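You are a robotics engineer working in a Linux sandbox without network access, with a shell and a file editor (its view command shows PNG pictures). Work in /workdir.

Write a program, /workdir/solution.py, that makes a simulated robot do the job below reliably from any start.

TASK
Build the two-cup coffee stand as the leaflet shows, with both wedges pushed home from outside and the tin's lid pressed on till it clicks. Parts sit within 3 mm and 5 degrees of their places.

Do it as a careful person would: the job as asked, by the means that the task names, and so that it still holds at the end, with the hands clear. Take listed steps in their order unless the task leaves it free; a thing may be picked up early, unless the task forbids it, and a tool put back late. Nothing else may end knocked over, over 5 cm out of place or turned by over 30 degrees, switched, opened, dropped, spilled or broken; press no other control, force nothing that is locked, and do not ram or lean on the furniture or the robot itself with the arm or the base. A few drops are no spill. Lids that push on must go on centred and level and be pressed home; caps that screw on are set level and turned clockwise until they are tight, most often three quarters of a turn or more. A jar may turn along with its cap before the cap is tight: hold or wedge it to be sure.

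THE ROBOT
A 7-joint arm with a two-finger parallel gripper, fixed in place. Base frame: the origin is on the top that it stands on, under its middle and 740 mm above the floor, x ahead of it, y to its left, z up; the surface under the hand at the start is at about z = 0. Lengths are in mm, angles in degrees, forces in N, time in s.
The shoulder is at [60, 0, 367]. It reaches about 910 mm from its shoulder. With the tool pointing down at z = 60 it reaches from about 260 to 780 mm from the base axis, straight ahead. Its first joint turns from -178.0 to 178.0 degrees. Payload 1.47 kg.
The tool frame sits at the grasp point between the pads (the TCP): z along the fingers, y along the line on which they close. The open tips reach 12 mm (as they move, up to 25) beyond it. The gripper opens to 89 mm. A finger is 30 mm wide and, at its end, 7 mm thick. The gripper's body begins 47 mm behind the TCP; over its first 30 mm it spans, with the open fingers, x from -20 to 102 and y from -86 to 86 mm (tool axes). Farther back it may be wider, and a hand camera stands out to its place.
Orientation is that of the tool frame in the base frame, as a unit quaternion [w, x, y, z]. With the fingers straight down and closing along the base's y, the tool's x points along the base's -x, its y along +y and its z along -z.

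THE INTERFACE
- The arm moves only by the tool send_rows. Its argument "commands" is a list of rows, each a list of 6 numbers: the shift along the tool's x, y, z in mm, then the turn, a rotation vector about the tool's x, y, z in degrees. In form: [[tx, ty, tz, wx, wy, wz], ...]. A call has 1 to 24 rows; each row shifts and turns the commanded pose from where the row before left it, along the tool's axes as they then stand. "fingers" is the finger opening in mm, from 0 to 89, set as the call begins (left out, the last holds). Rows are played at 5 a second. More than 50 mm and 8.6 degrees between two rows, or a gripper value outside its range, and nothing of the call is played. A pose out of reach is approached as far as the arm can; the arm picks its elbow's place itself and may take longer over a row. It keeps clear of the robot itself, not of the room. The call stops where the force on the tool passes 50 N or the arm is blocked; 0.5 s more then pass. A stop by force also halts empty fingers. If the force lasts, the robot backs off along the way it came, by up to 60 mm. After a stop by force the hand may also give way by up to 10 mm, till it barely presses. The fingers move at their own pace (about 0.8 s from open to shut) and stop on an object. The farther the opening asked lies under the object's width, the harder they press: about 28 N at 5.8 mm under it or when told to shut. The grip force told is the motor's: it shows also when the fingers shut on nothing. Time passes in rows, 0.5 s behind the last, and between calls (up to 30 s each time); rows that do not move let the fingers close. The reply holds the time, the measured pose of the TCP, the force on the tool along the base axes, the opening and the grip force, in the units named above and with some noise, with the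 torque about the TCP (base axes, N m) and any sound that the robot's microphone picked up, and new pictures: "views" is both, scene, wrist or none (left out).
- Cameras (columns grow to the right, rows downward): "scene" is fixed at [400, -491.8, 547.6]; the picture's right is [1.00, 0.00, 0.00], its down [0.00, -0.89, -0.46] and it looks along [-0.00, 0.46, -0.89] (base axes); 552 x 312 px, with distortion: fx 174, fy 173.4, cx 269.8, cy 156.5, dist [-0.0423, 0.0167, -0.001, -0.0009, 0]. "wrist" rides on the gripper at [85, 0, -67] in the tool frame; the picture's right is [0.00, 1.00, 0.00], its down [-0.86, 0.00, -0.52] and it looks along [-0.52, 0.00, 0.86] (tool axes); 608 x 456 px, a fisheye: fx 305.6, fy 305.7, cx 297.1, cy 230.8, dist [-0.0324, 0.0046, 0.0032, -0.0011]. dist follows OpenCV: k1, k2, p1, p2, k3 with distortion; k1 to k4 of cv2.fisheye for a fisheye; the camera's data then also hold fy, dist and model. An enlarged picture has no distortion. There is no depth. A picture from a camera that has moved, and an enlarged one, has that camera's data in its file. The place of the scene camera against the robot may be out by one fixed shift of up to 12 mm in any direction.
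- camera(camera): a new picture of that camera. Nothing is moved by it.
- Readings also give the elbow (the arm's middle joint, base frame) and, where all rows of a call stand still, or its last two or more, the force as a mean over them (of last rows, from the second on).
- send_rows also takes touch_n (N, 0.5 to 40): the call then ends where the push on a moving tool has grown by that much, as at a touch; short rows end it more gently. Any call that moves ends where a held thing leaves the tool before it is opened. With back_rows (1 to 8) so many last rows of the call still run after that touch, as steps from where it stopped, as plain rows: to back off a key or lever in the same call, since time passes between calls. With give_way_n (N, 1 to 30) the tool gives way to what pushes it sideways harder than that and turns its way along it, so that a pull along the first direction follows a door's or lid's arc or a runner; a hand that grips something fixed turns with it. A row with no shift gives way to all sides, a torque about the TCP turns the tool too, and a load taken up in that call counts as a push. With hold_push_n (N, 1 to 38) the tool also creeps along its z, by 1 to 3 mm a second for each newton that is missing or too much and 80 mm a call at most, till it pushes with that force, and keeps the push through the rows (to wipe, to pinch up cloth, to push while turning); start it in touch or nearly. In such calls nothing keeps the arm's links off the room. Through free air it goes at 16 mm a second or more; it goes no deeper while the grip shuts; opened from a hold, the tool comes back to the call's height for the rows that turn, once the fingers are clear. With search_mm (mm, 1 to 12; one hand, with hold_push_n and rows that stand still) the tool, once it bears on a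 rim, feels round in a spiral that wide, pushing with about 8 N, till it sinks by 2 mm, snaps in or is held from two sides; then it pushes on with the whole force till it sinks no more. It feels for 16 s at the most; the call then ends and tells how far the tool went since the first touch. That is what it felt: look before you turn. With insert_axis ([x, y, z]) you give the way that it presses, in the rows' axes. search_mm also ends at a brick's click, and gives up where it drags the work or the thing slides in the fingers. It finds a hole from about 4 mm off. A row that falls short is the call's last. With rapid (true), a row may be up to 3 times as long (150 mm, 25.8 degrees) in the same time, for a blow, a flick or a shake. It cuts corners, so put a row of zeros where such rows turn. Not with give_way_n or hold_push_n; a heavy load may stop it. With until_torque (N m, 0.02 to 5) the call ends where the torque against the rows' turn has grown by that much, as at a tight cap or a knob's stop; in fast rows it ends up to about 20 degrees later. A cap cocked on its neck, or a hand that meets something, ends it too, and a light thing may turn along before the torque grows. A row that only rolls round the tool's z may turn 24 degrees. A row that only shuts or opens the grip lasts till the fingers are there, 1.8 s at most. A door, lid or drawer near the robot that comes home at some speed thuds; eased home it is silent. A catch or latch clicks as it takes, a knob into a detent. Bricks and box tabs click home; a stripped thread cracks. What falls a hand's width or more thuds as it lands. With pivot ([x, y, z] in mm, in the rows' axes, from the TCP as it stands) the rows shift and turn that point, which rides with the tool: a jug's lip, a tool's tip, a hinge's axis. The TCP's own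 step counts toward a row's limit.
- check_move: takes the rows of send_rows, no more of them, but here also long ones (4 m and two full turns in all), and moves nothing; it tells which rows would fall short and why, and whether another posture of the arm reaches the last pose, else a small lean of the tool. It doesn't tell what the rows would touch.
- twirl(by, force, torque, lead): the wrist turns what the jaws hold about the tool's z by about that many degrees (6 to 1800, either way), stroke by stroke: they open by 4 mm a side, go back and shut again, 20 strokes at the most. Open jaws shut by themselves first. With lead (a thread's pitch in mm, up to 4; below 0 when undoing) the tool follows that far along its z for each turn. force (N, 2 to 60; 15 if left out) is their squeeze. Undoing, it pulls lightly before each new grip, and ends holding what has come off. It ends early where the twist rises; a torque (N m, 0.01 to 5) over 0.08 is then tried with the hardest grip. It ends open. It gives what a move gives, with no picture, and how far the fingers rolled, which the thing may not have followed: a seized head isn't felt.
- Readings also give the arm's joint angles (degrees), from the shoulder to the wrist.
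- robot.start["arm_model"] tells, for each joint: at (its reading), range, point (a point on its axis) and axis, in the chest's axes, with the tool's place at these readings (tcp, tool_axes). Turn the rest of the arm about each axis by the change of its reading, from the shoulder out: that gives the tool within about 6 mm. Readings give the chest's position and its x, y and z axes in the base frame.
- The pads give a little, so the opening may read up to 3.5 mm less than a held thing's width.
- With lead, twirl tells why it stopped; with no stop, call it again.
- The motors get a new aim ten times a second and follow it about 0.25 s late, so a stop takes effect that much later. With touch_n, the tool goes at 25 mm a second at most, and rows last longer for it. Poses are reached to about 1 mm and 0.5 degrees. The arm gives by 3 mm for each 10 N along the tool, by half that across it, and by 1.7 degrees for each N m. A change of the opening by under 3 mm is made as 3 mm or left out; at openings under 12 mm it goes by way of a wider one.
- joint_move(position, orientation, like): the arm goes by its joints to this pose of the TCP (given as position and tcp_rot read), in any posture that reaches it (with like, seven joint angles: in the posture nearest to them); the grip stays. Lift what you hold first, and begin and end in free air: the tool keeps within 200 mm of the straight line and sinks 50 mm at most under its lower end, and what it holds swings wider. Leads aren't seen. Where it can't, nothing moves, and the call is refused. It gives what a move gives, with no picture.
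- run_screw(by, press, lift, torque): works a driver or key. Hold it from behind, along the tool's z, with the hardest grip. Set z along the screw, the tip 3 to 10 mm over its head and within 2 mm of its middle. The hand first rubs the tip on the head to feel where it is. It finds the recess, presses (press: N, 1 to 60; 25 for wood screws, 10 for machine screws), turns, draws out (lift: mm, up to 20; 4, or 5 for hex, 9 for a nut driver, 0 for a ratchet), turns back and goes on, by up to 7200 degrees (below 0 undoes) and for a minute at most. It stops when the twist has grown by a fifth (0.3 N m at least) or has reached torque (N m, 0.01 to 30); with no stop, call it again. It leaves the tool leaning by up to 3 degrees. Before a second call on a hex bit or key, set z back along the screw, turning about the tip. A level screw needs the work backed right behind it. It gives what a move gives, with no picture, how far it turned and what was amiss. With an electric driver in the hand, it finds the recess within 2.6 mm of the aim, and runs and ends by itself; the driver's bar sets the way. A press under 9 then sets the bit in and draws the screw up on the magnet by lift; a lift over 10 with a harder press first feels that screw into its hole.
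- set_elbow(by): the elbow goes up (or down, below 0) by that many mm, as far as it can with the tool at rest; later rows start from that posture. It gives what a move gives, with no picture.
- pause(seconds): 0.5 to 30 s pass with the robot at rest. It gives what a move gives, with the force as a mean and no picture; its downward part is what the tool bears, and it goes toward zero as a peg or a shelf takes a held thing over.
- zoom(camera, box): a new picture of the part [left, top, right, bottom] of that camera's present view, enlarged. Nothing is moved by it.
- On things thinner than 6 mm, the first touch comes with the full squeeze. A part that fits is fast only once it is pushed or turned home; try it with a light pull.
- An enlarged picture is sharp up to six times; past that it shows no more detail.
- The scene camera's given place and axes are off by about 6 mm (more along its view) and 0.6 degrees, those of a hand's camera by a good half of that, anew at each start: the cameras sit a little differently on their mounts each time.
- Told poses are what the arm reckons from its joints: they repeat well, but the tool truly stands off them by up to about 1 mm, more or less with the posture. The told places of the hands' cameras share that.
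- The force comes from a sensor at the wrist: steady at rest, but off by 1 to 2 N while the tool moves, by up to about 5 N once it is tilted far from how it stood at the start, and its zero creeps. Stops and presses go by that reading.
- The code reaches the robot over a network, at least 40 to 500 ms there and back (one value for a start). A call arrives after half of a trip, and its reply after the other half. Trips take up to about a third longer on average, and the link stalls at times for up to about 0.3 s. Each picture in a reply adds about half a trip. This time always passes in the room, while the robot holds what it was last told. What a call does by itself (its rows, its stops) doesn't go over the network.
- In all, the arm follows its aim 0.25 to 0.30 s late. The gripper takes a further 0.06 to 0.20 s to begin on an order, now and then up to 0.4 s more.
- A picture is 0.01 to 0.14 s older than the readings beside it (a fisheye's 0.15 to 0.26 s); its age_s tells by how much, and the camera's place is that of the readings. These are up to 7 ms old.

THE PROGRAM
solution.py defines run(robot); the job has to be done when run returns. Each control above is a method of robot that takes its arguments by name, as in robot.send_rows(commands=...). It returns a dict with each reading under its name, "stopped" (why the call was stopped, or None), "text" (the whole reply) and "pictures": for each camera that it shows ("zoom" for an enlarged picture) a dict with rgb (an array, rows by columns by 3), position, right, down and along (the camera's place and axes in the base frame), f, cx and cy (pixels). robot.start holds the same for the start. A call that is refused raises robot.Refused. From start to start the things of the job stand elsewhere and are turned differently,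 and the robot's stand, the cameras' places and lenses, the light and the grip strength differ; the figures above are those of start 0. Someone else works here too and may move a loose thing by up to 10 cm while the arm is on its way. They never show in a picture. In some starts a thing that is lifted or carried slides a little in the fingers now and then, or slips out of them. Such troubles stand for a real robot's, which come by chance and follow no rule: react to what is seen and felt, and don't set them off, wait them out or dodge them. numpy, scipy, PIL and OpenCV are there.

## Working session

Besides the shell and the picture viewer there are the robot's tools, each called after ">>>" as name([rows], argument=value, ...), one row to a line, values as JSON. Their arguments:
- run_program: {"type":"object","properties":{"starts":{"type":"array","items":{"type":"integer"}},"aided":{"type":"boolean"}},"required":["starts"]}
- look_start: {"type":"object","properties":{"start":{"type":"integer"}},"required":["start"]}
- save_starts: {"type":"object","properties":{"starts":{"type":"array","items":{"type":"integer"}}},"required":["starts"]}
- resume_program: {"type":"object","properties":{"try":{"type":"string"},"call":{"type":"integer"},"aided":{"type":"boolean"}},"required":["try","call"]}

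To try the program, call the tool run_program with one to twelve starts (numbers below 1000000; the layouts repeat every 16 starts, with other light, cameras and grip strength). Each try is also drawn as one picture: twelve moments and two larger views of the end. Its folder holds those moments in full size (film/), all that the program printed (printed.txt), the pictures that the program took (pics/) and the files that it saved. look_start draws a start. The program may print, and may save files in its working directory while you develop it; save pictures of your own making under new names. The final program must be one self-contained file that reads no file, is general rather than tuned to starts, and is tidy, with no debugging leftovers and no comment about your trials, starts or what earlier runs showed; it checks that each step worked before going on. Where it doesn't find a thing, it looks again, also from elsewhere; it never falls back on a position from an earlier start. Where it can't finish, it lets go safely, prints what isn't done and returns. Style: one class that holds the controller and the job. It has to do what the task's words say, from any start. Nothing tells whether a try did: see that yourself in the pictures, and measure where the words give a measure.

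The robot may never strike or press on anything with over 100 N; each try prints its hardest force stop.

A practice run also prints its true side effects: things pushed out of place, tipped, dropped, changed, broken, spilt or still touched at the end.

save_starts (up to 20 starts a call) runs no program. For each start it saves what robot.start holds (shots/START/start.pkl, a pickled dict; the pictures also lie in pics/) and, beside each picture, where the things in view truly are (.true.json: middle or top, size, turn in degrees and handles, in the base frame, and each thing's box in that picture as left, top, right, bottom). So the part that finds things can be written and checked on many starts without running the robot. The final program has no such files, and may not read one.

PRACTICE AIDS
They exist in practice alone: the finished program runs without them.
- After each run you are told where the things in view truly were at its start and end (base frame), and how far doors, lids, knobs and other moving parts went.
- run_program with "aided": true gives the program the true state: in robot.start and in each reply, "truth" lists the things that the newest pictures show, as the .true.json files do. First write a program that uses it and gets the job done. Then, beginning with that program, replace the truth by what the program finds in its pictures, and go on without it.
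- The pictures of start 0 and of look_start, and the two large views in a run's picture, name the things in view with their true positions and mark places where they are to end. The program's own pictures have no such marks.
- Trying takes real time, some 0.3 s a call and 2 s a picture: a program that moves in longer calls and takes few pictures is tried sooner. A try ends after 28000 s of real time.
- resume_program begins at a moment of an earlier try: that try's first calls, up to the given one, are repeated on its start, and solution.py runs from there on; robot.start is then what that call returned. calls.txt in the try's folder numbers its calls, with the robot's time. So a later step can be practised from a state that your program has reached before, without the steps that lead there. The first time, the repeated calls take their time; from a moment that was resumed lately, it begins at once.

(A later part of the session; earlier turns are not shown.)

```bash
cd /workdir && cat src/c_class.py
```

```text
class CoffeeStand:
    """The controller and the job."""

    def __init__(self, robot):
        self.robot = robot
        model = robot.start["arm_model"]
        chest = np.array(robot.start["chest position"], float)
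        self.arm = Record(axes=unit(np.array(model["axis"], float)), points=np.array(model["point"]) + chest,
                          at=np.array(model["at"]), limits=np.array(model["range"]),
                          tool=rotated(Rotation.from_matrix(np.array(model["tool_axes"]).T), model["tcp"] + chest))
        self.sounds = []
        self.note(robot.start)
        self.aim = self.tool
        self.fisheye = robot.start["pictures"]["wrist"]
        self.mount = inv(self.tool) @ camera_pose(self.fisheye)
        self.calibrated = False
        self.camera_error = np.zeros(6)
        self.surroundings = [self.thing("robot", pose())]
        self.things = []
        self.base = None
        self.clutter = 260
        self.held = None

    @staticmethod
    def thing(kind, T):
        """A thing at the pose T. Its place is told from the base; its seat is where it was put in, so many times."""
        return Record(kind=kind, shape=SHAPES[kind], T=T, place=None, seat=None, tries=0)

    # ------------------------------------------------------------ the arm's reach

    def forward(self, joints):
        """The tool's pose at these joint angles, and a point on each joint's axis and its direction."""
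        T, points, axes = np.eye(4), [], []
        turns = Rotation.from_rotvec(self.arm.axes * (joints - self.arm.at)[:, None], degrees=True).as_matrix()
        for axis, point, turn in zip(self.arm.axes, self.arm.points, turns):
            points.append(apply(T, point))
            axes.append(T[:3, :3] @ axis)
            link = np.eye(4)
            link[:3, :3], link[:3, 3] = turn, point - turn @ point
            T = T @ link
        return T @ self.arm.tool, np.array(points), np.array(axes)

    def posture(self, T):
        """Joint angles for a pose, with the elbow up and room left at every joint; None where there are none."""
        low, high = self.arm.limits.T
        wrist = apply(T, [0, 0, -247]) - SHOULDER
        bearing = np.degrees(np.arctan2(wrist[1], wrist[0]))
        joints = np.array([bearing, 0, 0, 125, 0, 45, wrap(bearing + 90 - yaw_of(T @ pose(yaw=90)) + 180)])
        joints = np.clip(joints, low + 10, high - 10)
        for _ in range(40):
            tool, points, axes = self.forward(joints)
            error = np.r_[T[:3, 3] - tool[:3, 3], 3.5 * untwist(T @ inv(tool))[3:]]
            jacobian = np.radians(np.vstack([np.cross(axes, tool[:3, 3] - points).T, 200 * axes.T]))
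            wish = np.array([*joints[:2], 0, *joints[3:6], np.clip(joints[6], low[6] + 25, high[6] - 25)])
            weight = np.where(wish != joints, 0.01, 0)
            step = np.linalg.solve(jacobian.T @ jacobian + np.diag(weight + 0.004),
                                   jacobian.T @ error + weight * (wish - joints))
            joints = np.clip(joints + step * min(1, 20 / np.abs(step).max()), low, high)
            if np.abs(step).max() < 0.2:
                break
        roomy = (np.minimum(joints - low, high - joints) > [10, 10, 10, 6, 60, 10, 12]).all()
        unfolded = norm((points[5] - SHOULDER)[:2]) > 145 and joints[3] > 44
        return joints if roomy and unfolded and norm(error) < 2 else None

    def within_reach(self, T):
        """The pose, moved to or from the shoulder as far as the arm needs, and turned a little if need be."""
        outward = unit((T[:3, 3] - SHOULDER) * [1, 1, 0])
        if norm((T[:3, 3] - SHOULDER)[:2]) > 450:
            outward = -outward
        for turn in (0, 15, -15):
            for way in range(0, 200, 30 if turn else 15):
                near = shifted(turned(T, pose(*T[:3, 3]), turn), way * outward)
                if self.posture(near) is not None:
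                    return near
        return None

    def room(self, shape, T, others, enough=25):
        """The least gap between a shape and the other things."""
        for other in self.surroundings + others:
            enough = gap(shape, T, other.shape, other.T, enough)
        return enough

    def others(self, part):
        return [thing for thing in self.things if thing is not part]

    # ------------------------------------------------------------ moves

    def note(self, reply):
        w, x, y, z = reply["tcp_rot"]
        self.tool = rotated(Rotation.from_quat([x, y, z, w]), reply["position"])
        self.width = reply["gripper_width"]
        self.reply = reply
        self.sounds.append(reply.get("heard"))

    def send(self, rows, **options):
        self.note(self.robot.send_rows(commands=rows, **options))
        self.carry_along()

    def carry_along(self):
        """Keeps the held part's pose up to date, and notices when it has left the fingers."""
        if self.held:
            self.held.part.T = self.tool @ self.held.T
            if self.width < self.held.width - max(2.5, 0.3 * self.held.width):
                part = self.held.part
                part.T, self.held, self.aim = self.held.origin, None, self.tool
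                raise RuntimeError(f"the {part.kind} slipped out of the fingers")

    def move(self, goal, touch=None, pace=40):
        """Moves straight to the goal, with touch only till the push has grown by so much. True if it got there."""
        start, rows = self.aim, rows_along(self.aim, goal, pace) + [[0.0] * 6]
        for first in range(0, len(rows), 24):
            self.send(rows[first:first + 24], **({"touch_n": touch} if touch else {}))
            if self.reply["stopped"] or norm(self.tool[:3, 3] - goal[:3, 3]) > 6 and first + 24 >= len(rows):
                way = goal[:3, 3] - start[:3, 3]
                self.aim = between(start, goal, np.clip((self.tool - start)[:3, 3] @ way / (way @ way + 1e-9), 0, 1))
                if norm((self.aim - self.tool)[:3, 3]) > 3:
                    self.aim = self.tool
                return False
        self.aim = goal
        return True

    def go(self, goal, touch=None, pace=40):
        """A move through what should be free air."""
        start = self.aim
        if goal is None:
            raise RuntimeError("a pose is out of reach")
        if not self.move(goal, touch, pace):
            reason = self.reply["stopped"] or "out of reach"
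            self.move(between(self.aim, start, min(1, 15 / (norm((start - self.aim)[:3, 3]) + 1e-9))))
            raise RuntimeError(f"a move ended early: {reason}")

    def feasible(self, rows):
        return "fall short" not in self.robot.check_move(commands=rows)["text"]

    def fingers(self, opening):
        self.send([[0.0] * 6] * 2, fingers=float(np.clip(opening, 0, 89)))

    def hang(self, T):
        """How far the hand and what it holds reach below the TCP."""
        points = hand_shape(20).corners
        if self.held:
            points = np.vstack([points, apply(self.held.T, self.held.part.shape.corners)])
        return T[2, 3] - apply(T, points)[:, 2].min()

    def travel(self, goal):
        """Goes to a pose in free air, over everything that stands near the way."""
        if goal is None:
            raise RuntimeError("a pose is out of reach")
        start, way, height = self.aim[:2, 3], (goal - self.aim)[:2, 3], self.clutter
        for thing in self.others(self.held and self.held.part):
            middle = apply(thing.T, thing.shape.middle)[:2]
            nearest = start + way * np.clip((middle - start) @ way / (way @ way + 1e-9), 0, 1)
            if norm(middle - nearest) < 170 + thing.shape.radius:
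                height = max(height, highest(thing.shape, thing.T))
        height += 35 + max(self.hang(self.aim), self.hang(goal))
        up, over = (self.within_reach(raised(T, max(0, height - T[2, 3]))) for T in (self.aim, goal))
        if up is not None and up[2, 3] > self.aim[2, 3] + 1:
            self.go(up)
        self.swing(over)
        if norm(over - goal) > 0.01:
            self.go(goal)

    def swing(self, goal, tries=2):
        """Goes by the joints; where the arm finds no way, in two halves."""
        joints = None if goal is None else self.posture(goal)
        if joints is None:
            raise RuntimeError("a pose is out of reach")
        x, y, z, w = Rotation.from_matrix(goal[:3, :3]).as_quat()
        try:
            self.note(self.robot.joint_move(position=goal[:3, 3].tolist(), orientation=[w, x, y, z],
                                            like=joints.tolist()))
        except self.robot.Refused as refusal:
            if norm((goal - self.aim)[:3, 3]) < 250 and self.feasible(rows_along(self.aim, goal, 150)):
                self.go(goal, pace=30)
                return
            if not tries:
                raise RuntimeError(f"the arm finds no way: {refusal}") from None
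            half = self.forward((joints + self.reply["joint angles"]) / 2)[0]
            half = self.within_reach(raised(half, max(0, min(goal[2, 3], self.aim[2, 3]) - half[2, 3])))
            if half is not None:
                self.swing(half, tries - 1)
            self.swing(goal, tries - 1)
            return
        self.aim = self.tool if self.reply["stopped"] else goal
        self.carry_along()
        if self.reply["stopped"]:
            raise RuntimeError(f"a move ended early: {self.reply['stopped']}")

    # ------------------------------------------------------------ looking

    def snap(self, centre=None, radius=None):
        """A picture of the wrist camera: the whole, or enlarged to show so much round a point."""
        if centre is None:
            picture = self.robot.camera(camera="wrist")["pictures"]["wrist"]
        else:
            camera = self.tool @ self.mount @ twist(self.camera_error)
            height, width = self.fisheye["rgb"].shape[:2]
            half = np.clip(self.fisheye["f"] * np.arctan(radius / norm(centre - camera[:3, 3])), 30, 200)
            u, v = np.clip(project(self.fisheye, camera, centre), half, [width - 1 - half, height - 1 - half])
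            corners = [int(u - half), int(v - half), int(u + half), int(v + half)]
            picture = self.robot.zoom(camera="wrist", box=corners)["pictures"]["zoom"]
        told = camera_pose(picture)
        return Record(lens=picture, rgb=picture["rgb"], log=np.log(picture["rgb"].astype(np.float32) + 25), told=told,
                      camera=told @ twist(self.camera_error), width=self.width,
                      tool=told @ inv(self.mount) if self.calibrated else self.tool)

    def close_up(self, part, margin=8):
        return self.snap(apply(part.T, part.shape.middle), part.shape.radius + margin)

    def viewpoint(self, point, yaw, lean, distance):
        """The tool's pose that shows a point from so far, a little over the picture's middle."""
        T = pointing_down(yaw, lean)
        sight = (T @ self.mount)[:3, :3] @ [0, -0.17, 0.985]
        return shifted(T, point - distance * sight - apply(T, self.mount[:3, 3]))

    def lookout(self, point, side=0):
        """The tool's pose that has the camera high over a point, with side more to one side; None if out of reach."""
        offset = point - SHOULDER
        bearing, reach = np.degrees(np.arctan2(offset[1], offset[0])), norm(offset[:2])
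        lean = np.interp(reach, [150, 450, 800], [10, -15, -40]) if not side else np.interp(reach, [500, 800], [0, -20])
        goal = self.viewpoint(point, bearing + 180 + side, lean, 330)
        for height in (260, 300, 340):
            T = self.within_reach(raised(goal, max(0, height + self.hang(goal) - goal[2, 3])))
            if T is not None and self.room(hand_shape(89), T, [], 15) >= 15:
                return T
        return None

    def views_of(self, point, radius):
        """Enlarged pictures of what lies round a point, from two sides that show it."""
        def screened(goal):
            eye = apply(goal, self.mount[:3, 3])
            near = point + 20 * unit(eye - point)
            return any(hidden(apply(inv(thing.T), [near]), apply(inv(thing.T), eye), planes, 0)[0]
                       for thing in self.surroundings + self.things for planes in thing.shape.planes)

        views, goals = [], [self.lookout(point, side) for side in (40, -40, 100, -100, 0, 150, -150)]
        for goal in sorted((goal for goal in goals if goal is not None), key=screened)[:2]:
            self.travel(goal)
            views.append(self.snap(point, radius))
        return views

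    def blockers(self, part, view):
        hand = hand_shape(round(view.width + (2 if self.held else 0)), False)
        return [(hand, view.tool, 1.5)] + [(other.shape, other.T, 0.7) for other in self.others(part)]

    def fit(self, part, T, views, frame, spread, doubts=(1.5, 1, 0.7, 0.5, 0.35, 0.3), finger_views=()):
        """Moves a pose till the part's edges lie on those of the views; gives it and how well they then match.

        The pose changes in the axes of frame, in each of its six ways by about spread at most.
        With views of the open fingers, the camera's place on the hand is fitted too.
        """
        start, change, error, calibrate = T, np.zeros(6), self.camera_error.copy(), bool(finger_views)
        stiffness = 1 / np.maximum(np.r_[spread, np.array([8, 8, 8, 1, 1, 1]) * calibrate], 1e-4) ** 2
        for turn, doubt in enumerate(doubts):
            if turn % 3 == 0:
                outlines = [(view, 1, *outline(part.shape, T, view, self.blockers(part, view))) for view in views]
                outlines += [(view, 0, *outline(FINGERTIPS, view.tool, view, [])) for view in finger_views]
            slopes, offsets, strengths, weights = [], [], [], []
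            for view, moves, points, across, along in outlines:
                if len(points) < 25:
                    continue
                at = T if moves else view.tool
                points, across, along = apply(at, points), across @ at[:3, :3].T, along @ at[:3, :3].T
                offset, strength = edge_offsets(view, points, across, along, doubt)
                slopes.append(np.hstack([moves * levers(points, across, frame), -levers(points, across, view.camera)]))
                offsets.append(offset)
                strengths.append(strength)
                weights.append(np.full(len(points), (400 if moves else 1200) / len(points)))
            if not slopes:
                return start, 0.0
            slopes, offsets, strengths, weights = map(np.concatenate, (slopes, offsets, strengths, weights))
            weights *= strengths / (strengths + 0.1) * np.exp(-0.5 * (offsets / doubt) ** 2)
            step = np.zeros(12)
            for _ in range(4):
                trust = weights / (1 + ((offsets - slopes @ step) / (0.5 * doubt)) ** 2)
                step = np.linalg.solve(slopes.T @ (slopes * trust[:, None]) + np.diag(stiffness),
                                       slopes.T @ (trust * offsets) - stiffness * np.r_[change, error * calibrate])
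            change += step[:6]
            T = frame @ twist(change) @ inv(frame) @ start
            if calibrate:
                self.camera_error = error = error + step[6:]
                for view in [*views, *finger_views]:
                    view.camera = view.told @ twist(error)
        matched = np.clip(strengths / 0.045 - 1, 0, 1) * (np.abs(offsets - slopes @ step) < 0.4)
        return T, evenly(slopes[:, [0, 1, 5]]) @ matched

    def search(self, part, views, seeds, frame, reach, step=1, colour=None):
        """The poses of a part that lies like one of the seeds, but shifted in frame's xy plane; the likeliest first."""
        steps, middle, found = np.arange(-reach, reach + 0.1, step), apply(seeds[0], part.shape.middle), []
        shifts = grid(steps, steps, 0)[:, :2]
        sights = [(view, self.blockers(part, view) if step < 2 else [],
                   *edge_maps(view, norm(middle - view.camera[:3, 3]) / view.lens["f"] / step, colour))
                  for view in views]
        for T in seeds:
            scores = np.mean([edge_scores(part.shape, T, *sight, frame, shifts) for sight in sights], axis=0)
            scores -= 0.03 * norm(shifts, axis=1) / reach
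            for rank in range(2):
                best = scores.argmax()
                found.append((scores[best] - 0.03 * rank, shifted(T, frame[:3, :2] @ shifts[best])))
                scores[norm(shifts - shifts[best], axis=1) < 2.5 * step] = -1
        return [T for _, T in sorted(found, key=lambda pair: -pair[0])]

    def measure(self, part, view, reach=0, turns=(0,), spread=(3, 3, 0, 0, 0, 3), frame=None, least=0.42):
        """Updates a part's pose from a view, searching so far round it. False if its edges are not there."""
        frame = pose(*apply(part.T, part.shape.middle)) if frame is None else frame
        seeds = [turned(part.T, frame, turn) for turn in turns]
        starts = self.search(part, [view], seeds, frame, reach)[:3 + len(seeds)] if reach else []
        fits = [self.fit(part, T, [view], frame, spread) for T in [part.T] + starts]
        T, score = max(fits, key=lambda fit: fit[1] + 0.02 * (fit is fits[0]))
        self.last_fit = Record(T=T, share=score)
        if score < least:
            return False
        part.T = T
        return True

    def calibrate(self):
        """Finds how the camera truly sits on the hand, from views of the fingers and of the base all round."""
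        base, views, finger_views = self.base, [], []
        offset = base.T[:3, 3] - SHOULDER
        bearing = np.degrees(np.arctan2(offset[1], offset[0]))
        for side, lean, distance in ((-125, -20, 330), (-50, 0, 350), (15, 20, 380), (115, -15, 340)):
            goal = self.within_reach(self.viewpoint(base.T[:3, 3], bearing + 180 + side, lean, distance))
            if goal is None:
                continue
            self.travel(goal)
            self.fingers(89)
            views += [self.snap(apply(base.T, [0, y, 0]), 112) for y in (-80, 80)]
            finger_views.append(self.snap())
        self.mount = twist(np.mean([untwist(inv(view.tool) @ view.told) for view in finger_views]
                                   + [untwist(self.mount)], axis=0))
        for view in finger_views:
            view.tool = view.told @ inv(self.mount)
        best = Record(share=0, T=base.T, error=np.zeros(6))
        for start in (pose(), pose(), pose(4, 4), pose(-4, -4), pose(4, -4), pose(-4, 4)):
            T, share = self.fit(base, best.T @ start, views, best.T, (20, 20, 0.2, 0, 0, 5),
                                (5, 5, 4, 3, 3, 2, 2, 1.5, 1, 1, 0.7, 0.5, 0.4, 0.3, 0.3), finger_views)
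            if share > best.share + 0.01:
                best = Record(share=share, T=pose(*T[:2, 3], BASE_TOP, yaw_of(T)), error=self.camera_error)
            if best.share > 0.7 and start[0, 3]:
                break
        self.last_fit = best
        self.calibrated = best.share > 0.45
        base.T, self.camera_error = best.T, best.error * self.calibrated
        return self.calibrated

    # ------------------------------------------------------------ finding

    def scan(self, points, side=0):
        """Whole pictures from over these points of the table."""
        views = []
        self.fingers(89)
        for point in points:
            goal = self.lookout(np.r_[point, 0], side)
            if goal is not None:
                self.travel(goal)
                views.append(self.snap())
                views[-1].colours = colour_maps(views[-1].rgb)
        return views

    def confirm(self, part):
        """Looks from above whether a part is about where it is thought to be, and measures it."""
        if not self.calibrated:
            return self.calibrate()
        goal = self.lookout(apply(part.T, part.shape.middle))
        if goal is None:
            return False
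        self.travel(goal)
        turns = np.array(TURNS.get(part.kind, (0, 1.5, -1.5)))
        turns = np.r_[turns, turns + 180] if part.kind == "wedge" else turns
        return self.measure(part, self.close_up(part, 22), 12, turns, least=0.25 if part.kind in RACKS else 0.42)

    def discover(self, kind, views):
        """Finds a standing thing by its colours, in the views or else in new ones, and confirms it by its edges."""
        part = self.thing(kind, pose())
        self.base = self.base or part
        for side in (None, 0, 60, -60):
            views = views if side is None else self.scan(SCAN, side)
            for view in views:
                view.camera = view.told @ twist(self.camera_error)
            for part.T in likely_poses(kind, views, self.things):
                if self.confirm(part):
                    return part
        raise RuntimeError(f"the {kind} is nowhere to be seen")

    def survey(self):
        """Finds the base, the two racks with what they hold, and the loose parts."""
        views = self.scan(SCAN)
        self.things.append(self.discover("base", views))
        for name, held in RACKS.items():
            rack = self.discover(name, views)
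            self.things += [self.thing(kind, rack.T @ place) for kind, place in held]
        self.surroundings.append(self.thing("leaflet and wall", self.things[1].T))
        self.clutter = 120
        for kind in LOOSE:
            self.things.append(self.discover(kind, views))
        self.map_table()

    def map_table(self):
        """Notes where there is known to be table: among all the things, and among the small loose ones."""
        small = [ring(40, 0, *thing.T[:2, 3], 8) for thing in self.things if thing.kind in LOOSE[1:]]
        every = small + [apply(thing.T, thing.shape.corners) for thing in self.things]
        self.table, self.field = (np.insert(ConvexHull(np.vstack(points)[:, :2]).equations, 2, 0, 1)
                                  for points in (every, small))

    def judge(self, part, start, views, tilt):
        """Fits a pose, free to tilt by about so much, to the views; gives how well it shows in each, and the pose."""
        frame, scores = pose(*apply(start, part.shape.middle)), []
        spread, doubts = (3, 3, 0.7 * tilt, tilt, tilt, 4), (2, 2, 1.5, 1.5, 1, 1, 0.7, 0.5, 0.35)
        T = self.fit(part, start, views, frame, spread, doubts)[0]
        for view in views:
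            shown = len(outline(part.shape, T, view, self.blockers(part, view))[0])
            whole = len(outline(part.shape, T, view, [])[0])
            score = self.fit(part, T, [view], frame, (0.7, 0.7, 0, 0, 0, 0), (0.7, 0.5, 0.35, 0.3))[1]
            scores.append(score * min(1, 0.4 + shown / (whole + 1)))
        centres = [apply(other.T, other.shape.centre) for other in self.others(part)]
        taken = norm(centres - apply(T, part.shape.centre), axis=1).min() < 10
        possible = not taken and lowest(part.shape, T) > -5 and (part.kind != "board" or tilt_of(T) < 90)
        if part.kind == "tin" and mouth_is_red(T, views):
            T = T @ pose(z=62, pitch=180)
        return possible * (min(scores) + np.mean(scores)) / 2, T

    def any_attitude(self, part, views, point, reach):
        """The likeliest poses of a part that lies or leans anyhow near a point, by a search from coarse to fine."""
        def varied(T):
            middle = pose(*apply(T, shape.middle))
            nudge = twist(step * np.r_[0, 0, 1.2, [80 / shape.radius] * 3] * chance.normal(size=6))
            T = middle @ nudge @ inv(middle) @ T
            if step > 2 and chance.random() < 0.4:
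                spin, flip = chance.uniform(0, 360), 180 * (chance.random() < 0.3)
                T = T @ pose(*shape.middle, spin, flip) @ pose(*-shape.middle)
            return raised(T, max(0, -2 - lowest(shape, T)))

        shape, chance = part.shape, np.random.default_rng(0)
        seeds = [grounded(shape, rotated(turn)) for turn in Rotation.random(4000, chance)]
        seeds = sorted(seeds, key=lambda T: apply(T, shape.centre)[2] * chance.uniform(0.3, 1))[:1500]
        seeds = [shifted(T, point + [0, 0, chance.uniform(0, 20)]) for T in seeds]
        rounds = ((10, 100), (7, 80), (5, 60), (4, 40), (3, 25), (2, 12), (1.5, 10))
        for step, keep in rounds[0 if shape.radius > 80 else 2:]:
            best = []
            for T in self.search(part, views, seeds, pose(), reach, step, COLOURS[part.kind]):
                if len(best) < keep and all(np.abs(apply(T - other, shape.corners)).max() > 2 * step for other in best):
                    best.append(T)
            seeds, reach = best + [varied(T) for T in best for _ in range(18)], 2 * step
        return best

    def make_out(self, part, point, seeds, reach, anyhow=False):
        """The pose of a part that lies near a point like one of the seeds, or else anyhow, and how well it shows."""
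        views, fits = self.views_of(point, part.shape.radius + reach + 25 * anyhow + 5), [(0, None)]
        if len(views) == 2:
            fits += [self.judge(part, T, views, 1) for T in self.search(part, views, seeds, pose(), reach)[:10]]
            if anyhow and max(score for score, _ in fits) < 0.72:
                floor = np.r_[point[:2], lowest(part.shape, seeds[0])]
                starts = self.any_attitude(part, views, floor, reach + max(20, part.shape.radius / 2))
                fits += [(score - 0.04, T) for score, T in (self.judge(part, T, views, 4) for T in starts)]
        self.last_fit = Record(views=views, fits=fits)
        return max(fits, key=lambda fit: fit[0])

    def find_again(self, part, near, stood=True):
        """Finds a part that has fallen or been moved near a point: where it stood, in its seat, or lying anyhow.

        A doubtful match counts only once pictures from other sides have shown no better one.
        """
        for T in [part.T] * stood + ([] if part.place is None else [self.base.T @ part.place]):
            middle = apply(T, part.shape.middle)
            if norm((middle - near)[:2]) < 60 + part.shape.radius / 2:
                score, T = self.make_out(part, middle, [T], 8)
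                if score > 0.5:
                    part.T = T
                    return
        yaws = np.linspace(0, 360, int(1.5 * part.shape.radius), endpoint=False)
        others, here, best = self.others(part), [near[:2]], (0, None)
        for points, side, enough in ((here, 0, 0.68), (here, 70, 0.6), (here, -70, 0.55),
                                     (SCAN, 0, 0.5), (SCAN, 60, 0.5), (SCAN, -60, 0.5)):
            places = patches(part.kind, self.scan(points, side), others)
            places = [place for place in places if not any(contains(thing, place) for thing in self.surroundings)]
            places = sorted(places, key=lambda place: norm((place - near)[:2]))[:4]
            if side == 70:
                places.append(np.r_[near[:2], level_under(near, others)])
            for place in places:
                seeds = [pose(*place, yaw) @ rest for rest in rests(part.kind)
                         for yaw in (yaws[:1] if part.kind in ROUND and abs(rest[2, 2]) > 0.99 else yaws)]
                found = self.make_out(part, apply(seeds[0], part.shape.middle), seeds, 22, anyhow=True)
                best = max(best, found, key=lambda fit: fit[0])
                if best[0] > 0.68:
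                    break
            if best[0] > enough:
                part.T = best[1]
                return
        raise RuntimeError(f"the {part.kind} is nowhere to be seen")
```

```bash
cd /workdir && cat src/a_geometry.py
```

```text
"""Builds the two-cup coffee stand.

Every part is found by its colour, then measured by fitting its edges to enlarged pictures of the wrist camera,
which is first calibrated on the stand's base. A part is measured again in the hand, felt into its seat, and
checked in a last picture. Lengths are in mm, angles in degrees; poses are 4 x 4 matrices in the base frame.
"""
from functools import lru_cache
from itertools import chain, islice, product
from types import SimpleNamespace as Record

import cv2
import numpy as np
from numpy.linalg import inv, norm
from scipy.ndimage import gaussian_filter1d
from scipy.optimize import minimize
from scipy.spatial import ConvexHull
from scipy.spatial.transform import Rotation


# ---------------------------------------------------------------- poses

def rotated(rotation, position=(0, 0, 0)):
    T = np.eye(4)
    T[:3, :3], T[:3, 3] = rotation.as_matrix(), position
    return T


def pose(x=0, y=0, z=0, yaw=0, pitch=0, roll=0):
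    return rotated(Rotation.from_euler("ZYX", [yaw, pitch, roll], degrees=True), (x, y, z))


def twist(six):
    """The pose made of a shift and a rotation vector."""
    return rotated(Rotation.from_rotvec(six[3:], degrees=True), six[:3])


def untwist(T):
    return np.r_[T[:3, 3], Rotation.from_matrix(T[:3, :3]).as_rotvec(degrees=True)]


def apply(T, points):
    return np.asarray(points, float) @ T[:3, :3].T + T[:3, 3]


def shifted(T, by):
    T = T.copy()
    T[:3, 3] += by
    return T


def raised(T, by):
    return shifted(T, [0, 0, by])


def between(A, B, share):
    return A @ twist(share * untwist(inv(A) @ B))


def turned(T, frame, angle):
    """The pose, turned about the z axis of a frame."""
    return frame @ pose(yaw=angle) @ inv(frame) @ T


def yaw_of(T):
    return np.degrees(np.arctan2(T[1, 0], T[0, 0]))


def tilt_of(T):
    return np.degrees(np.arccos(np.clip(T[2, 2], -1, 1)))


def wrap(angle):
    return (angle + 180) % 360 - 180


def unit(vectors):
    return vectors / (norm(vectors, axis=-1, keepdims=True) + 1e-12)


def pointing_down(yaw, lean=0):
    """The tool's attitude: camera towards yaw + 180, wrist leaning towards the camera's side."""
    return pose(yaw=yaw, pitch=-lean) @ np.diag([-1., 1., -1., 1.])


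def rows_along(start, goal, pace):
    """The rows of send_rows for a straight move."""
    step = untwist(inv(start) @ goal)
    count = int(max(1, np.ceil(norm(step[:3]) / pace), np.ceil(norm(step[3:]) / 8)))
    stops = [between(start, goal, i / count) for i in range(count + 1)]
    return [untwist(inv(a) @ b).tolist() for a, b in zip(stops, stops[1:])]


# ---------------------------------------------------------------- shapes

def ring(radius, z, x=0, y=0, sides=48):
    angles = np.arange(sides) * 2 * np.pi / sides
    return np.c_[x + radius * np.cos(angles), y + radius * np.sin(angles), np.full(sides, z)]


def lathe(*profile, sides=48):
    return np.vstack([ring(radius, z, sides=sides) for radius, z in profile])


def rect(x0, x1, y0, y1, z, chamfer=0):
    c = chamfer
    corners = [(x0 + c, y0), (x1 - c, y0), (x1, y0 + c), (x1, y1 - c), (x1 - c, y1), (x0 + c, y1), (x0, y1 - c),
               (x0, y0 + c)]
    return np.array([(x, y, z) for x, y in corners[::1 if chamfer else 2]], float)


def box(x0, x1, y0, y1, z0, z1, chamfer=0):
    return np.vstack([rect(x0, x1, y0, y1, z0, chamfer), rect(x0, x1, y0, y1, z1, chamfer)])


def prism(profile, half_width):
    return np.array([(x, side * half_width, z) for x, z in profile for side in (-1, 1)], float)


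def depth_outside(points, planes):
    return (points @ planes[:, :3].T + planes[:, 3]).max(axis=1)


def solid(pieces, rims=(), step=1.5):
    """A shape of convex pieces and rims of holes, with points along its edges and the faces that meet there."""
    edges, planes = [], []
    for owner, corners in enumerate(pieces):
        hull = ConvexHull(corners)
        planes.append(np.unique(hull.equations.round(4), axis=0))
        normals = hull.equations[:, :3]
        for face, (triangle, neighbours) in enumerate(zip(hull.simplices, hull.neighbors)):
            for opposite, other in enumerate(neighbours):
                if other > face and normals[face] @ normals[other] < 0.9999:
                    a, b = corners[np.delete(triangle, opposite)]
                    edges.append([*a, *b, *normals[face], *normals[other], owner])
    for rim in rims:
        up = unit(np.cross(rim[0] - rim.mean(0), rim[1] - rim.mean(0)))
        edges += [[*a, *b, *up, *unit(np.cross(up, b - a)), -1] for a, b in zip(rim, np.roll(rim, -1, 0))]
    edges = np.array(edges)
    counts = np.maximum(1, np.round(norm(edges[:, 3:6] - edges[:, :3], axis=1) / step)).astype(int)
    share = np.concatenate([(np.arange(n) + 0.5) / n for n in counts])[:, None]
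    edges = np.repeat(edges, counts, axis=0)
    points = edges[:, :3] * (1 - share) + edges[:, 3:6] * share
    keep = np.ones(len(points), bool)
    for owner, piece in enumerate(planes):
        keep &= np.isin(edges[:, 12], (owner, -1)) | (depth_outside(points, piece) > 0.2)
    edges, corners = edges[keep], np.vstack(pieces)
    middle = (corners.min(0) + corners.max(0)) / 2
    volumes = [ConvexHull(piece).volume for piece in pieces]
    centre = np.average([piece.mean(0) for piece in pieces], axis=0, weights=volumes)
    return Record(points=points[keep], along=unit(edges[:, 3:6] - edges[:, :3]), face=edges[:, 6:9],
                  other_face=edges[:, 9:12], rim=edges[:, 12] < 0, planes=planes, pieces=pieces, corners=corners,
                  middle=middle, radius=norm(corners - middle, axis=1).max(), centre=centre)


def lowest(shape, T):
    return apply(T, shape.corners)[:, 2].min()


def highest(shape, T):
    return apply(T, shape.corners)[:, 2].max()


def grounded(shape, T):
    """The pose with the same attitude in which the shape stands on the floor, its middle over the origin."""
    return shifted(T, -np.r_[apply(T, shape.middle)[:2], lowest(shape, T)])


def apart(shape, A, B):
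    """How far the shape's middle goes from one pose to the other."""
    return norm(apply(A, shape.middle) - apply(B, shape.middle))


def contains(thing, point):
    return any(depth_outside(apply(inv(thing.T), [point]), planes)[0] < 0 for planes in thing.shape.planes)


def hidden(points, eye, planes, margin):
    """Which points the convex piece, grown by margin, hides from the eye."""
    slope = (eye - points) @ planes[:, :3].T
    cut = (margin - points @ planes[:, :3].T - planes[:, 3]) / np.where(np.abs(slope) < 1e-9, 1e-9, slope)
    return np.where(slope < 0, cut, 0).max(1).clip(min=0) < np.where(slope >= 0, cut, 1).min(1).clip(max=1)


def gap(shape_a, A, shape_b, B, enough):
    """About how far two shapes are apart, up to enough."""
    least = enough
    if norm(apply(A, shape_a.middle) - apply(B, shape_b.middle)) > shape_a.radius + shape_b.radius + enough:
        return least
    for one, other, T in ((shape_a, shape_b, inv(B) @ A), (shape_b, shape_a, inv(A) @ B)):
        points = apply(T, one.points[::1 + len(one.points) // 700])
        for corners, planes in zip(other.pieces, other.planes):
            near = points[((points > corners.min(0) - least) & (points < corners.max(0) + least)).all(1)]
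            if len(near):
                least = min(least, depth_outside(near, planes).min())
    return least


def tip_reach(opening):
    """How far the finger tips stand beyond the TCP."""
    return 55 * np.sqrt(1 - (0.645 - (89 - opening) / 110) ** 2) - 29.6


@lru_cache(None)
def hand_shape(opening, with_camera=True):
    tip, y = tip_reach(opening), opening / 2
    linkage = [(y + 2, tip - 42), (y + 16, tip - 42), (y + 43, tip - 72), (y + 43, tip - 86), (30, -95), (20, -55)]
    finger = [box(-15, 15, y, y + 7, tip - 42, tip), box(-9, 9, y + 7, y + 12.5, tip - 45, tip - 10),
              prism(linkage, 13)[:, [1, 0, 2]]]
    pieces = finger + [piece * [1, -1, 1] for piece in finger]
    pieces.append(np.vstack([rect(-23, 23, -51, 51, -49), rect(-36, 36, -54, 54, -150), rect(-38, 38, -38, 38, -170)]))
    if with_camera:
        pieces += [prism([(36, -135), (36, -115), (72, -78), (92, -62), (104, -72), (112, -95), (90, -108)], 16),
                   box(-62, -33, -22, 22, -128, -84), lathe((46, -170), (46, -295), sides=12)]
    return solid(pieces, step=5)


def fingertips_shape():
    """The tips of the wide open fingers, exact enough to calibrate the camera on."""
    finger = [box(-14, 14, 44.9, 47, -24, 10.7), box(-15, 15, 47, 52.7, -24, 11.2), box(-9, 9, 52.7, 57.5, -24, 1.5)]
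    shape = solid(finger + [piece * [1, -1, 1] for piece in finger], step=0.7)
    x, y, z = shape.points[:, 0], np.abs(shape.points[:, 1]), shape.points[:, 2]
    backs, ends = (np.abs(x) > 10) & (y > 52.6) & (z > 3), (y > 47.1) & (z > 11.1)
    pads = (y < 45) & ((z > 10.6) | (x < 0) & (z > -18))
    for name in ("points", "along", "face", "other_face", "rim"):
        setattr(shape, name, getattr(shape, name)[backs | ends | pads])
    return shape


# The parts' own axes are those they have on the stand: x to its back, z up.
def base_shape():
    rims = [ring(36.5, 0, -18, y) for y in (-10, 80)] + [rect(4.4, 39.6, y - 9.6, y + 9.6, 0) for y in (-65, 135)]
    rims += [ring(28.2, 0, -24, -126), ring(5.8, 0, 40, -126, 24)]
    return solid([box(-67.5, 67.5, -165, 165, -25, 0, 8)], rims)


def board_shape():
    rims = [ring(26.5, 14, -15.5, y) for y in (-45, 45)] + [rect(1, 30, y - 9.6, y + 9.6, 14) for y in (-100, 100)]
    return solid([box(-57.5, 57.5, -130, 130, 0, 14, 7)], rims + [rect(35, 42, -20.5, 20.5, 14)])


def upright_shape():
    pieces = [box(-17, 17, -9, 9, -16, 0), prism([(-29, 0), (-29, 23), (-17, 51.5), (29, 51.5), (29, 0)], 9),
              box(-17, 29, -9, 9, 51.5, 107),
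              prism([(-17, 107), (-29, 137), (-29, 161.5), (11.5, 161.5), (11.5, 107)], 9),
              box(11.5, 20.6, -9, 9, 107, 133.4), box(20.6, 29, -9, 9, 107, 161.5),
              np.vstack([box(-23, 5, -9, 9, 161.5, 199), rect(-20.5, 2.5, -6.5, 6.5, 203)])]
    hole = np.array([(-14.6, 9, 174.3), (-14.6, 9, 189.3), (-3.6, 9, 189.3), (-3.6, 9, 174.3)])
    return solid(pieces, [hole, hole[::-1] * [1, -1, 1]])


def wedge_shape():
    blade = [prism([(-1, 0), (-1, 12.8), (29.1, 0), (29.1, 9.6)], 5.1), prism([(36.2, 0), (36.2, 7.1)], 3)]
    return solid([box(-15.8, -0.2, -6.8, 6.8, 0.2, 23.8), np.vstack(blade)], step=1)


def crest_shape():
    arc = [(45 * np.cos(a), 7.4 + 39.7 * np.sin(a)) for a in np.linspace(0, np.pi, 15)]
    return solid([prism([(-45, 0), (45, 0)] + arc, 3)[:, [1, 0, 2]], box(-3, 3, -20, 20, -12, 0)])


def cup_shape():
    section = ring(2.9, 0, sides=12)
    handle = [apply(pose(-27 - 19 * np.sin(a), 0, 33 + 17 * np.cos(a), pitch=90 - np.degrees(a)), section)
              for a in np.linspace(0.1, np.pi - 0.1, 13)]
    return solid([lathe((27.5, 0), (28, 58)), np.vstack(handle)], [ring(24.9, 58)])


def sock_shape():
    handle = np.vstack([ring(r, x, 9, 0, 16) for r, x in ((4, -40), (6, -43), (6, -77), (4, -80))])[:, [2, 1, 0]]
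    bag = lathe((21.6, 0), (18.7, -30), (16, -55), (11.3, -77), (4.4, -91), sides=24)
    return solid([lathe((27, 0), (27, 3.4), (24.8, 4.5)), handle, bag], [ring(19.4, 4.5)])


SHAPES = {
    "base": base_shape(),
    "dish": solid([lathe((34, 0), (35, 15))], [ring(31.9, 15)]),
    "cup": cup_shape(),
    "tin": solid([lathe((27, 0), (27, 62))], [ring(23.9, 62)]),
    "scoop": solid([lathe((3.5, 0), (5, 2.5), (5, 81), sides=24),
                    lathe((17, -5), (15, 5), (8, 11), (0.5, 12), sides=32)[:, [2, 1, 0]] + [0, 0, 98]]),
    "lid": solid([lathe((28, 6), (28, 10.2)), lathe((8, 10.2), (10.1, 26.2), (3, 28), sides=24),
                  lathe((23, 0), (23.5, 6))]),
    "upright": upright_shape(),
    "rail": solid([box(-4, 4, -126, 126, 20, 48), box(-4, 4, -90.5, 90.5, 0, 20), box(-4, 4, 109.5, 126, 0, 20),
                   box(-4, 4, -126, -109.5, 0, 20)]),
    "board": board_shape(),
    "wedge": wedge_shape(),
    "crest": crest_shape(),
    "collar": solid([lathe((30, 12), (30, 21)), lathe((24.7, 0), (26, 12))], [ring(22.9, 21), ring(22.9, 0)[::-1]]),
    "sock": sock_shape(),
    "parts rack": solid([box(-20, 100, -140, 140, -12, 10)], step=5),
    "sock rack": solid([box(-34, 34, -100, 100, -12, 0), box(-34, 34, -100, -84, -110, -12),
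                        box(-34, 34, 84, 100, -110, -12)], step=5),
    "robot": solid([box(-142, 150, -142, 232, 62, 112), lathe((70, 112), (70, 430), sides=16) + [60, 0, 0]], step=8),
    "leaflet and wall": solid([prism([(130, -12), (250, 310), (330, 310), (330, -12)], 225) - [0, 80, 0],
                               box(315, 330, -1100, 400, -12, 800)], step=20),
}
FINGERTIPS = fingertips_shape()
ROUND = ("dish", "tin", "lid", "collar")
FLAT = ("base", "board", "parts rack", "sock rack")
LOOSE = ("board", "lid", "tin", "cup", "cup", "dish", "dish", "collar", "collar", "wedge", "wedge")

# The turns that are tried when a kind is measured near where it is thought to lie.
TURNS = {**dict.fromkeys(ROUND, (0,)), **dict.fromkeys(("cup", "sock"), (0, 4, -4, 8, -8)),
         "wedge": (0, 8, -8, 16, -16), "board": np.arange(-10.5, 10.6, 1.5)}

BASE_TOP = 27.8
SHOULDER = np.array([60., 0., 367.])

# The points of the table over which the camera looks for things.
SCAN = [(270, y) for y in (150, -100, -350, -600)]

# The racks and what they hold, seen from the rack.
RACKS = {
    "full parts rack": [("parts rack", pose()), ("rail", pose()),
                        ("scoop", pose(70, -112, -7)), ("crest", pose(70, -40, 12.5)),
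                        ("upright", pose(65, 35, 10.5)), ("upright", pose(65, 100, 10.5))],
    "full sock rack": [("sock rack", pose()), ("sock", pose(y=-43)), ("sock", pose(y=43))],
}
SHAPES.update({rack: solid([apply(T, piece) for kind, T in held for piece in SHAPES[kind].pieces])
               for rack, held in RACKS.items()})

# Each part's kind and its place, seen from the middle of the base's top, in the leaflet's order.
STEPS = [
    ("dish", pose(-18, 80, -3.3)), ("dish", pose(-18, -10, -3.3)),
    ("cup", pose(-18, 80, -0.2)), ("cup", pose(-18, -10, -0.2)),
    ("tin", pose(-24, -126, -8)),
    ("scoop", pose(40, -126, -18)), ("lid", pose(-24, -126, 48)),
    ("upright", pose(22, -65, 0)), ("upright", pose(22, 135, 0)),
    ("rail", pose(38, 35, 113.5)),
    ("board", pose(-2.5, 35, 161.5)),
    ("wedge", pose(12.9, 144, 175.5, -90)), ("wedge", pose(12.9, -74, 175.5, 90)),
    ("crest", pose(36, 35, 175.5)),
    ("collar", pose(-18, 80, 163.5)), ("collar", pose(-18, -10, 163.5)),
    ("sock", pose(-18, 80, 184.5)), ("sock", pose(-18, -10, 184.5)),
]

# What each kind goes into, if not the base.
HOLDERS = {"cup": "dish", "lid": "tin", "wedge": "upright", "crest": "board", "collar": "board", "sock": "collar"}
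WITH_PLAY = ("cup", "sock")

# The turns with which a kind fits its seat. One that fell may go in askew first, to be taken anew from there.
SPINS = {**dict.fromkeys((*ROUND, "scoop"), range(0, 360, 30)), **dict.fromkeys(("rail", "crest"), (0, 180)),
         "sock": (0, 20, -20, 40, -40)}
FRONTED = ("scoop", "sock")

# How a kind goes in: from what height over its seat, below what height nothing can catch it any more, the height of
# its leading end in its own axes, the push that sends it home, and how far the hand may lean then.
FITS = {kind: Record(**dict(zip(("depth", "inside", "lead", "push", "lean"), values))) for kind, values in {
    "dish": (3.5, 1.8, 0, 4, 8),
    "cup": (12, 5, 0, 4, 33),
    "tin": (8, 5, 0, 8, 33),
    "scoop": (18, 14, 0, 6, 68),
    "lid": (6, 4.5, 0, 38, 8),
    "upright": (16, 11, -16, 10, 68),
    "rail": (48, 15, 10, 10, 100),
    "board": (42, 30, 0, 10, 8),
    "wedge": (2, 0, 0, 3, 8),
    "crest": (12, 8, -12, 10, 68),
    "collar": (12, 2.5, 0, 10, 8),
    "sock": (92, 10, 0, 4, 68),
}.items()}

# Where a part that catches is tried next, beside its seat. The rail's ends are out of sight while it is held.
SEARCH = [(0, 0), (0, 0), *ring(0.8, 0, sides=6)[:, :2], *ring(1.6, 0, sides=10)[:, :2]]
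RAIL_SEARCH = SEARCH + [(0, side * y) for y in range(3, 14, 2) for side in (-1, 1)]


# ---------------------------------------------------------------- grips

AROUND = range(0, 360, 15)
SKEWS = (0, 20, -20)
LEANS = (0, -12, 12, -22, 22, -30, 30, -38, 38, -46, 46, -54, -62)


def pinches(points, width, depths, yaws, cost=0, leans=LEANS, skews=(0,), about=pose(), drop=0, on_top=False):
    """Ways to pinch a part at points where it is so wide, with the finger tips so far past the point.

    The yaws turn round the z axis of about. A skew pinch closes aslant, and turns the part by so much. Where the
    fingers reach below a flange, the part has to drop the last bit into its seat.
    """
    ways = product(np.reshape(points, (-1, 3)), enumerate(yaws), enumerate(depths), leans, skews)
    return [Record(frame=pose(*point) @ about @ pose(yaw=yaw + skew), width=width, depth=depth, lean=lean, drop=drop,
                   aligned=pose(*point, skew) @ inv(pose(*point)), on_top=on_top,
                   cost=cost + abs(lean) / 3 + 8 * shallow + 4 * rank * (len(yaws) == 2) + 2 * abs(skew))
            for point, (rank, yaw), (shallow, depth), lean, skew in ways]


def board_pinches():
    """The web between the board's holes, with the hand upright or leaning; or the open fingers' tips on its top."""
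    found = pinches((-15.5, 0, 8), 46, (6,), (180, 0), leans=(0,))
    for (x, z, lean), side in product(((6, 9.5, 25), (9, 11, 35), (10.5, 12.5, 45)), (-1, 1)):
        found += pinches((-15.5 + side * x, 0, z), 46, (0,), (90 - 90 * side,), 2 * side + 2, (lean,))
    for x, lean in product((20, 36), (15, 25, 35, 42)):
        z = 17 + 15 * np.sin(np.radians(lean))
        found += pinches((x, 0, z), 87, (0,), (180, 0), 25 + x / 5, (lean,), on_top=True)
    return found


# The first pinch of each kind is the usual one; the others are for a part that is hemmed in or has fallen over.
PINCHES = {
    "dish": pinches((0, 0, 13), 70, (8.7,), AROUND),
    "cup": pinches((0, 0, 42), 56, (12,), (0, 180)) + pinches((0, 0, 42), 56, (12, 4), AROUND, 30),
    "tin": pinches((0, 0, 44), 54, (12,), AROUND),
    "scoop": (pinches((3.1, 0, 97), 16, (19,), (90, -90))
              + pinches((0, 0, 46), 10, (8, 4), AROUND, 30)
              + pinches([(0, 0, 66), (0, 0, 12)], 10, (4,), AROUND, 50, LEANS[:5])
              + pinches((-1, 0, 98), 34, (8, 4), (0, 180), 50, LEANS[:5])),
    "lid": pinches((0, 0, 22), 20, (10,), AROUND) + pinches((0, 0, 8), 56, (8,), AROUND, 50),
    "upright": (pinches((-9, 0, 185), 18, (15,), (180, 0))
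                + pinches((-9, 0, 180), 28, (12,), (90, -90), 30)
                + pinches((6, 0, 85), 46, (12, 3), (90, -90), 25)
                + pinches([(3, 0, 125), (3, 0, 85), (3, 0, 45)], 18, (12, 0), (180, 0), 25)
                + pinches([(0, 0, 150), (0, 0, 12)], 58, (12, 3), (90, -90), 40)
                + pinches((0, 0, -17), 34, (8,), (90, -90), 60)),
    "rail": (pinches((0, 30, 38), 8, (16,), (-90,)) + pinches((0, -30, 38), 8, (16,), (90,))
             + pinches((0, 0, 24), 48, (4,), (0, 180), 20, about=pose(roll=90))
             + pinches([(0, 60, 24), (0, -60, 24)], 48, (4,), (0, 180), 30, about=pose(roll=90))),
    "board": board_pinches(),
    "wedge": (pinches((-8, 0, 14), 14, (11.5,), (180, 0), skews=SKEWS)
              + pinches((-8, 0, 25), 16, (10.5, 6), (90, -90), 12, skews=SKEWS)
              + pinches((-8, 0, 31), 16, (12,), (90, -90), 20)
              + pinches([(-17, 0, 18), (1, 0, 18)], 14, (8,), (180, 0), 14, skews=SKEWS)
              + pinches([(19, 0, 7), (28, 0, 7)], 10, (5,), (180, 0), 16, skews=SKEWS)),
    "crest": (pinches((0, 0, 30), 6, (16, 4), (90, -90))
              + pinches((0, 0, 26), 83, (4,), (0, 180), 30)
              + pinches((0, 0, 17.5), 59, (4,), (0, 180), 20, about=pose(roll=90))),
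    "collar": pinches((0, 0, 17), 60, (10, 4), AROUND, drop=6),
    "sock": (pinches((-60, 0, 9), 12, (19, 9), (180, 0))
             + pinches((-58, 0, 9), 12, (8,), AROUND, 20, about=pose(pitch=90))
             + pinches((0, 0, 2), 54, (6,), AROUND, 30, drop=18)
             + pinches((0, 0, -66), 30, (12,), AROUND, 90)),
}


def grips_for(kind, T):
    """The ways to hold a part that lies at T, each as deep as the surface under it allows; the best first.

    Those that are not final serve only to fetch it to a better spot, or to set it upright.
    """
    grips, floor = [], max(0, lowest(SHAPES[kind], T))
    for number, pinch in enumerate(PINCHES[kind]):
        frame = T @ pinch.frame
        slant = abs(frame[2, 1])
        if slant > 0.7:
            continue
        down = unit(frame[2, 1] * frame[:3, 1] - [0, 0, 1])
        frame[:3, :3] = np.c_[np.cross(frame[:3, 1], down), frame[:3, 1], down]
        opening = min(89, pinch.width + (16 if slant < 0.2 else 9))
        height = (frame[2, 3] - floor - 1.5 - max(0, slant - 0.02) * (opening / 2 + 7)) / -down[2]
        sine, cosine = abs(np.sin(np.radians(pinch.lean))), np.cos(np.radians(pinch.lean))
        depth = min(pinch.depth, height / (sine + cosine))
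        if slant > 0.1 and depth < 3:
            continue
        aside = np.sign(pinch.lean) * max(0, 15 - (height - depth * cosine) / (sine + 1e-9))
        tool = inv(T) @ frame @ pose(pitch=-pinch.lean) @ pose(-aside, 0, depth - tip_reach(pinch.width - 2))
        final = 180 - tilt_of(tool) < FITS[kind].lean and np.allclose(pinch.aligned, pose())
        grips.append(Record(T=tool, aligned=pinch.aligned, width=pinch.width, opening=opening, lean=pinch.lean,
                            number=number, drop=pinch.drop, final=final, on_top=pinch.on_top,
                            cost=pinch.cost + 30 * (not final) + 40 * slant))
    return sorted(grips, key=lambda grip: grip.cost)


def top_grips(shape, T):
    """The ways to set the shut finger tips on a fallen part that cannot be pinched where it lies, to drag it."""
    hand, over = hand_shape(2), pose(*apply(T, shape.centre)[:2], highest(shape, T) + 12)
    for yaw, lean in product(AROUND, (0, -20, 20, -40)) if tilt_of(T) > 10 else ():
        tool = over @ pointing_down(yaw, lean) @ pose(-12 * np.sign(lean), 0, -tip_reach(2))
        for _ in range(3):
            tool = raised(tool, 2 - gap(hand, tool, shape, T, 25))
        yield Record(T=inv(T) @ tool, aligned=pose(), width=2, opening=3.5, lean=lean, number=(yaw, lean), drop=0,
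                     final=False, on_top=True, cost=500)


def fits_round(kind, grip):
    """Whether the hand meets the part with its pads only. The board is held inside its holes, or pressed on."""
    return kind == "board" or gap(hand_shape(grip.width + 3), grip.T, SHAPES[kind], grip.aligned, 1) > 0.3


def way_down(shape, T, grip):
    """How to let go of a part, turned about its pinch, so that it comes to rest as upright as it can.

    Gives that pose, its cost, and the pose at rest.
    """
    standing = grounded(shape, pose(yaw=yaw_of(T)))
    if tilt_of(T) < 10:
        return standing, 0, standing
    poses = [grounded(shape, T @ grip.T @ pose(pitch=turn) @ inv(grip.T)) for turn in range(0, 360, 5)]
    poses = [at if tilt_of(at) > 15 else grounded(shape, pose(yaw=yaw_of(at))) for at in poses]
    heights, count = [apply(at, shape.centre)[2] for at in poses], len(poses)

    def settled(i):
        lower = min(i % count, (i - 1) % count, (i + 1) % count, key=heights.__getitem__)
        return lower if lower == i else settled(lower)

    options = []
    for i, at in enumerate(poses):
        hand, lean = hand_shape(grip.width), 180 - tilt_of(at @ grip.T)
        drop = max(0, 1.5 - lowest(hand, at @ grip.T), 10 - apply(at @ grip.T, hand.pieces[-3])[:, 2].min())
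        tilt = max(tilt_of(poses[settled(i + slack)]) for slack in (-2, 0, 2))
        if lean < 66:
            options.append((tilt + drop + abs(wrap(5 * (i - settled(i)))) / 4 + lean / 10, i, drop))
    cost, i, drop = min(options)
    return raised(poses[i], drop), cost, poses[settled(i)]


@lru_cache(None)
def rests(kind):
    """The attitudes in which a kind can lie on a level surface."""
    if kind == "board":
        return [pose()]
    shape, found = SHAPES[kind], []
    hull = ConvexHull(shape.corners).equations
    heights = -(hull[:, :3] @ shape.centre + hull[:, 3])
    for height, down in sorted(zip(heights, hull[:, :3]), key=lambda pair: pair[0]):
        foot = shape.centre + height * down
        if kind in ROUND:
            down = np.array([norm(down[:2]), 0, down[2]])
        if depth_outside(foot[None], hull)[0] < 0.2 and all(down @ other < 0.93 for other in found):
            found.append(down)
    return [grounded(shape, rotated(Rotation.align_vectors([[0, 0, -1]], [down])[0])) for down in found]
```

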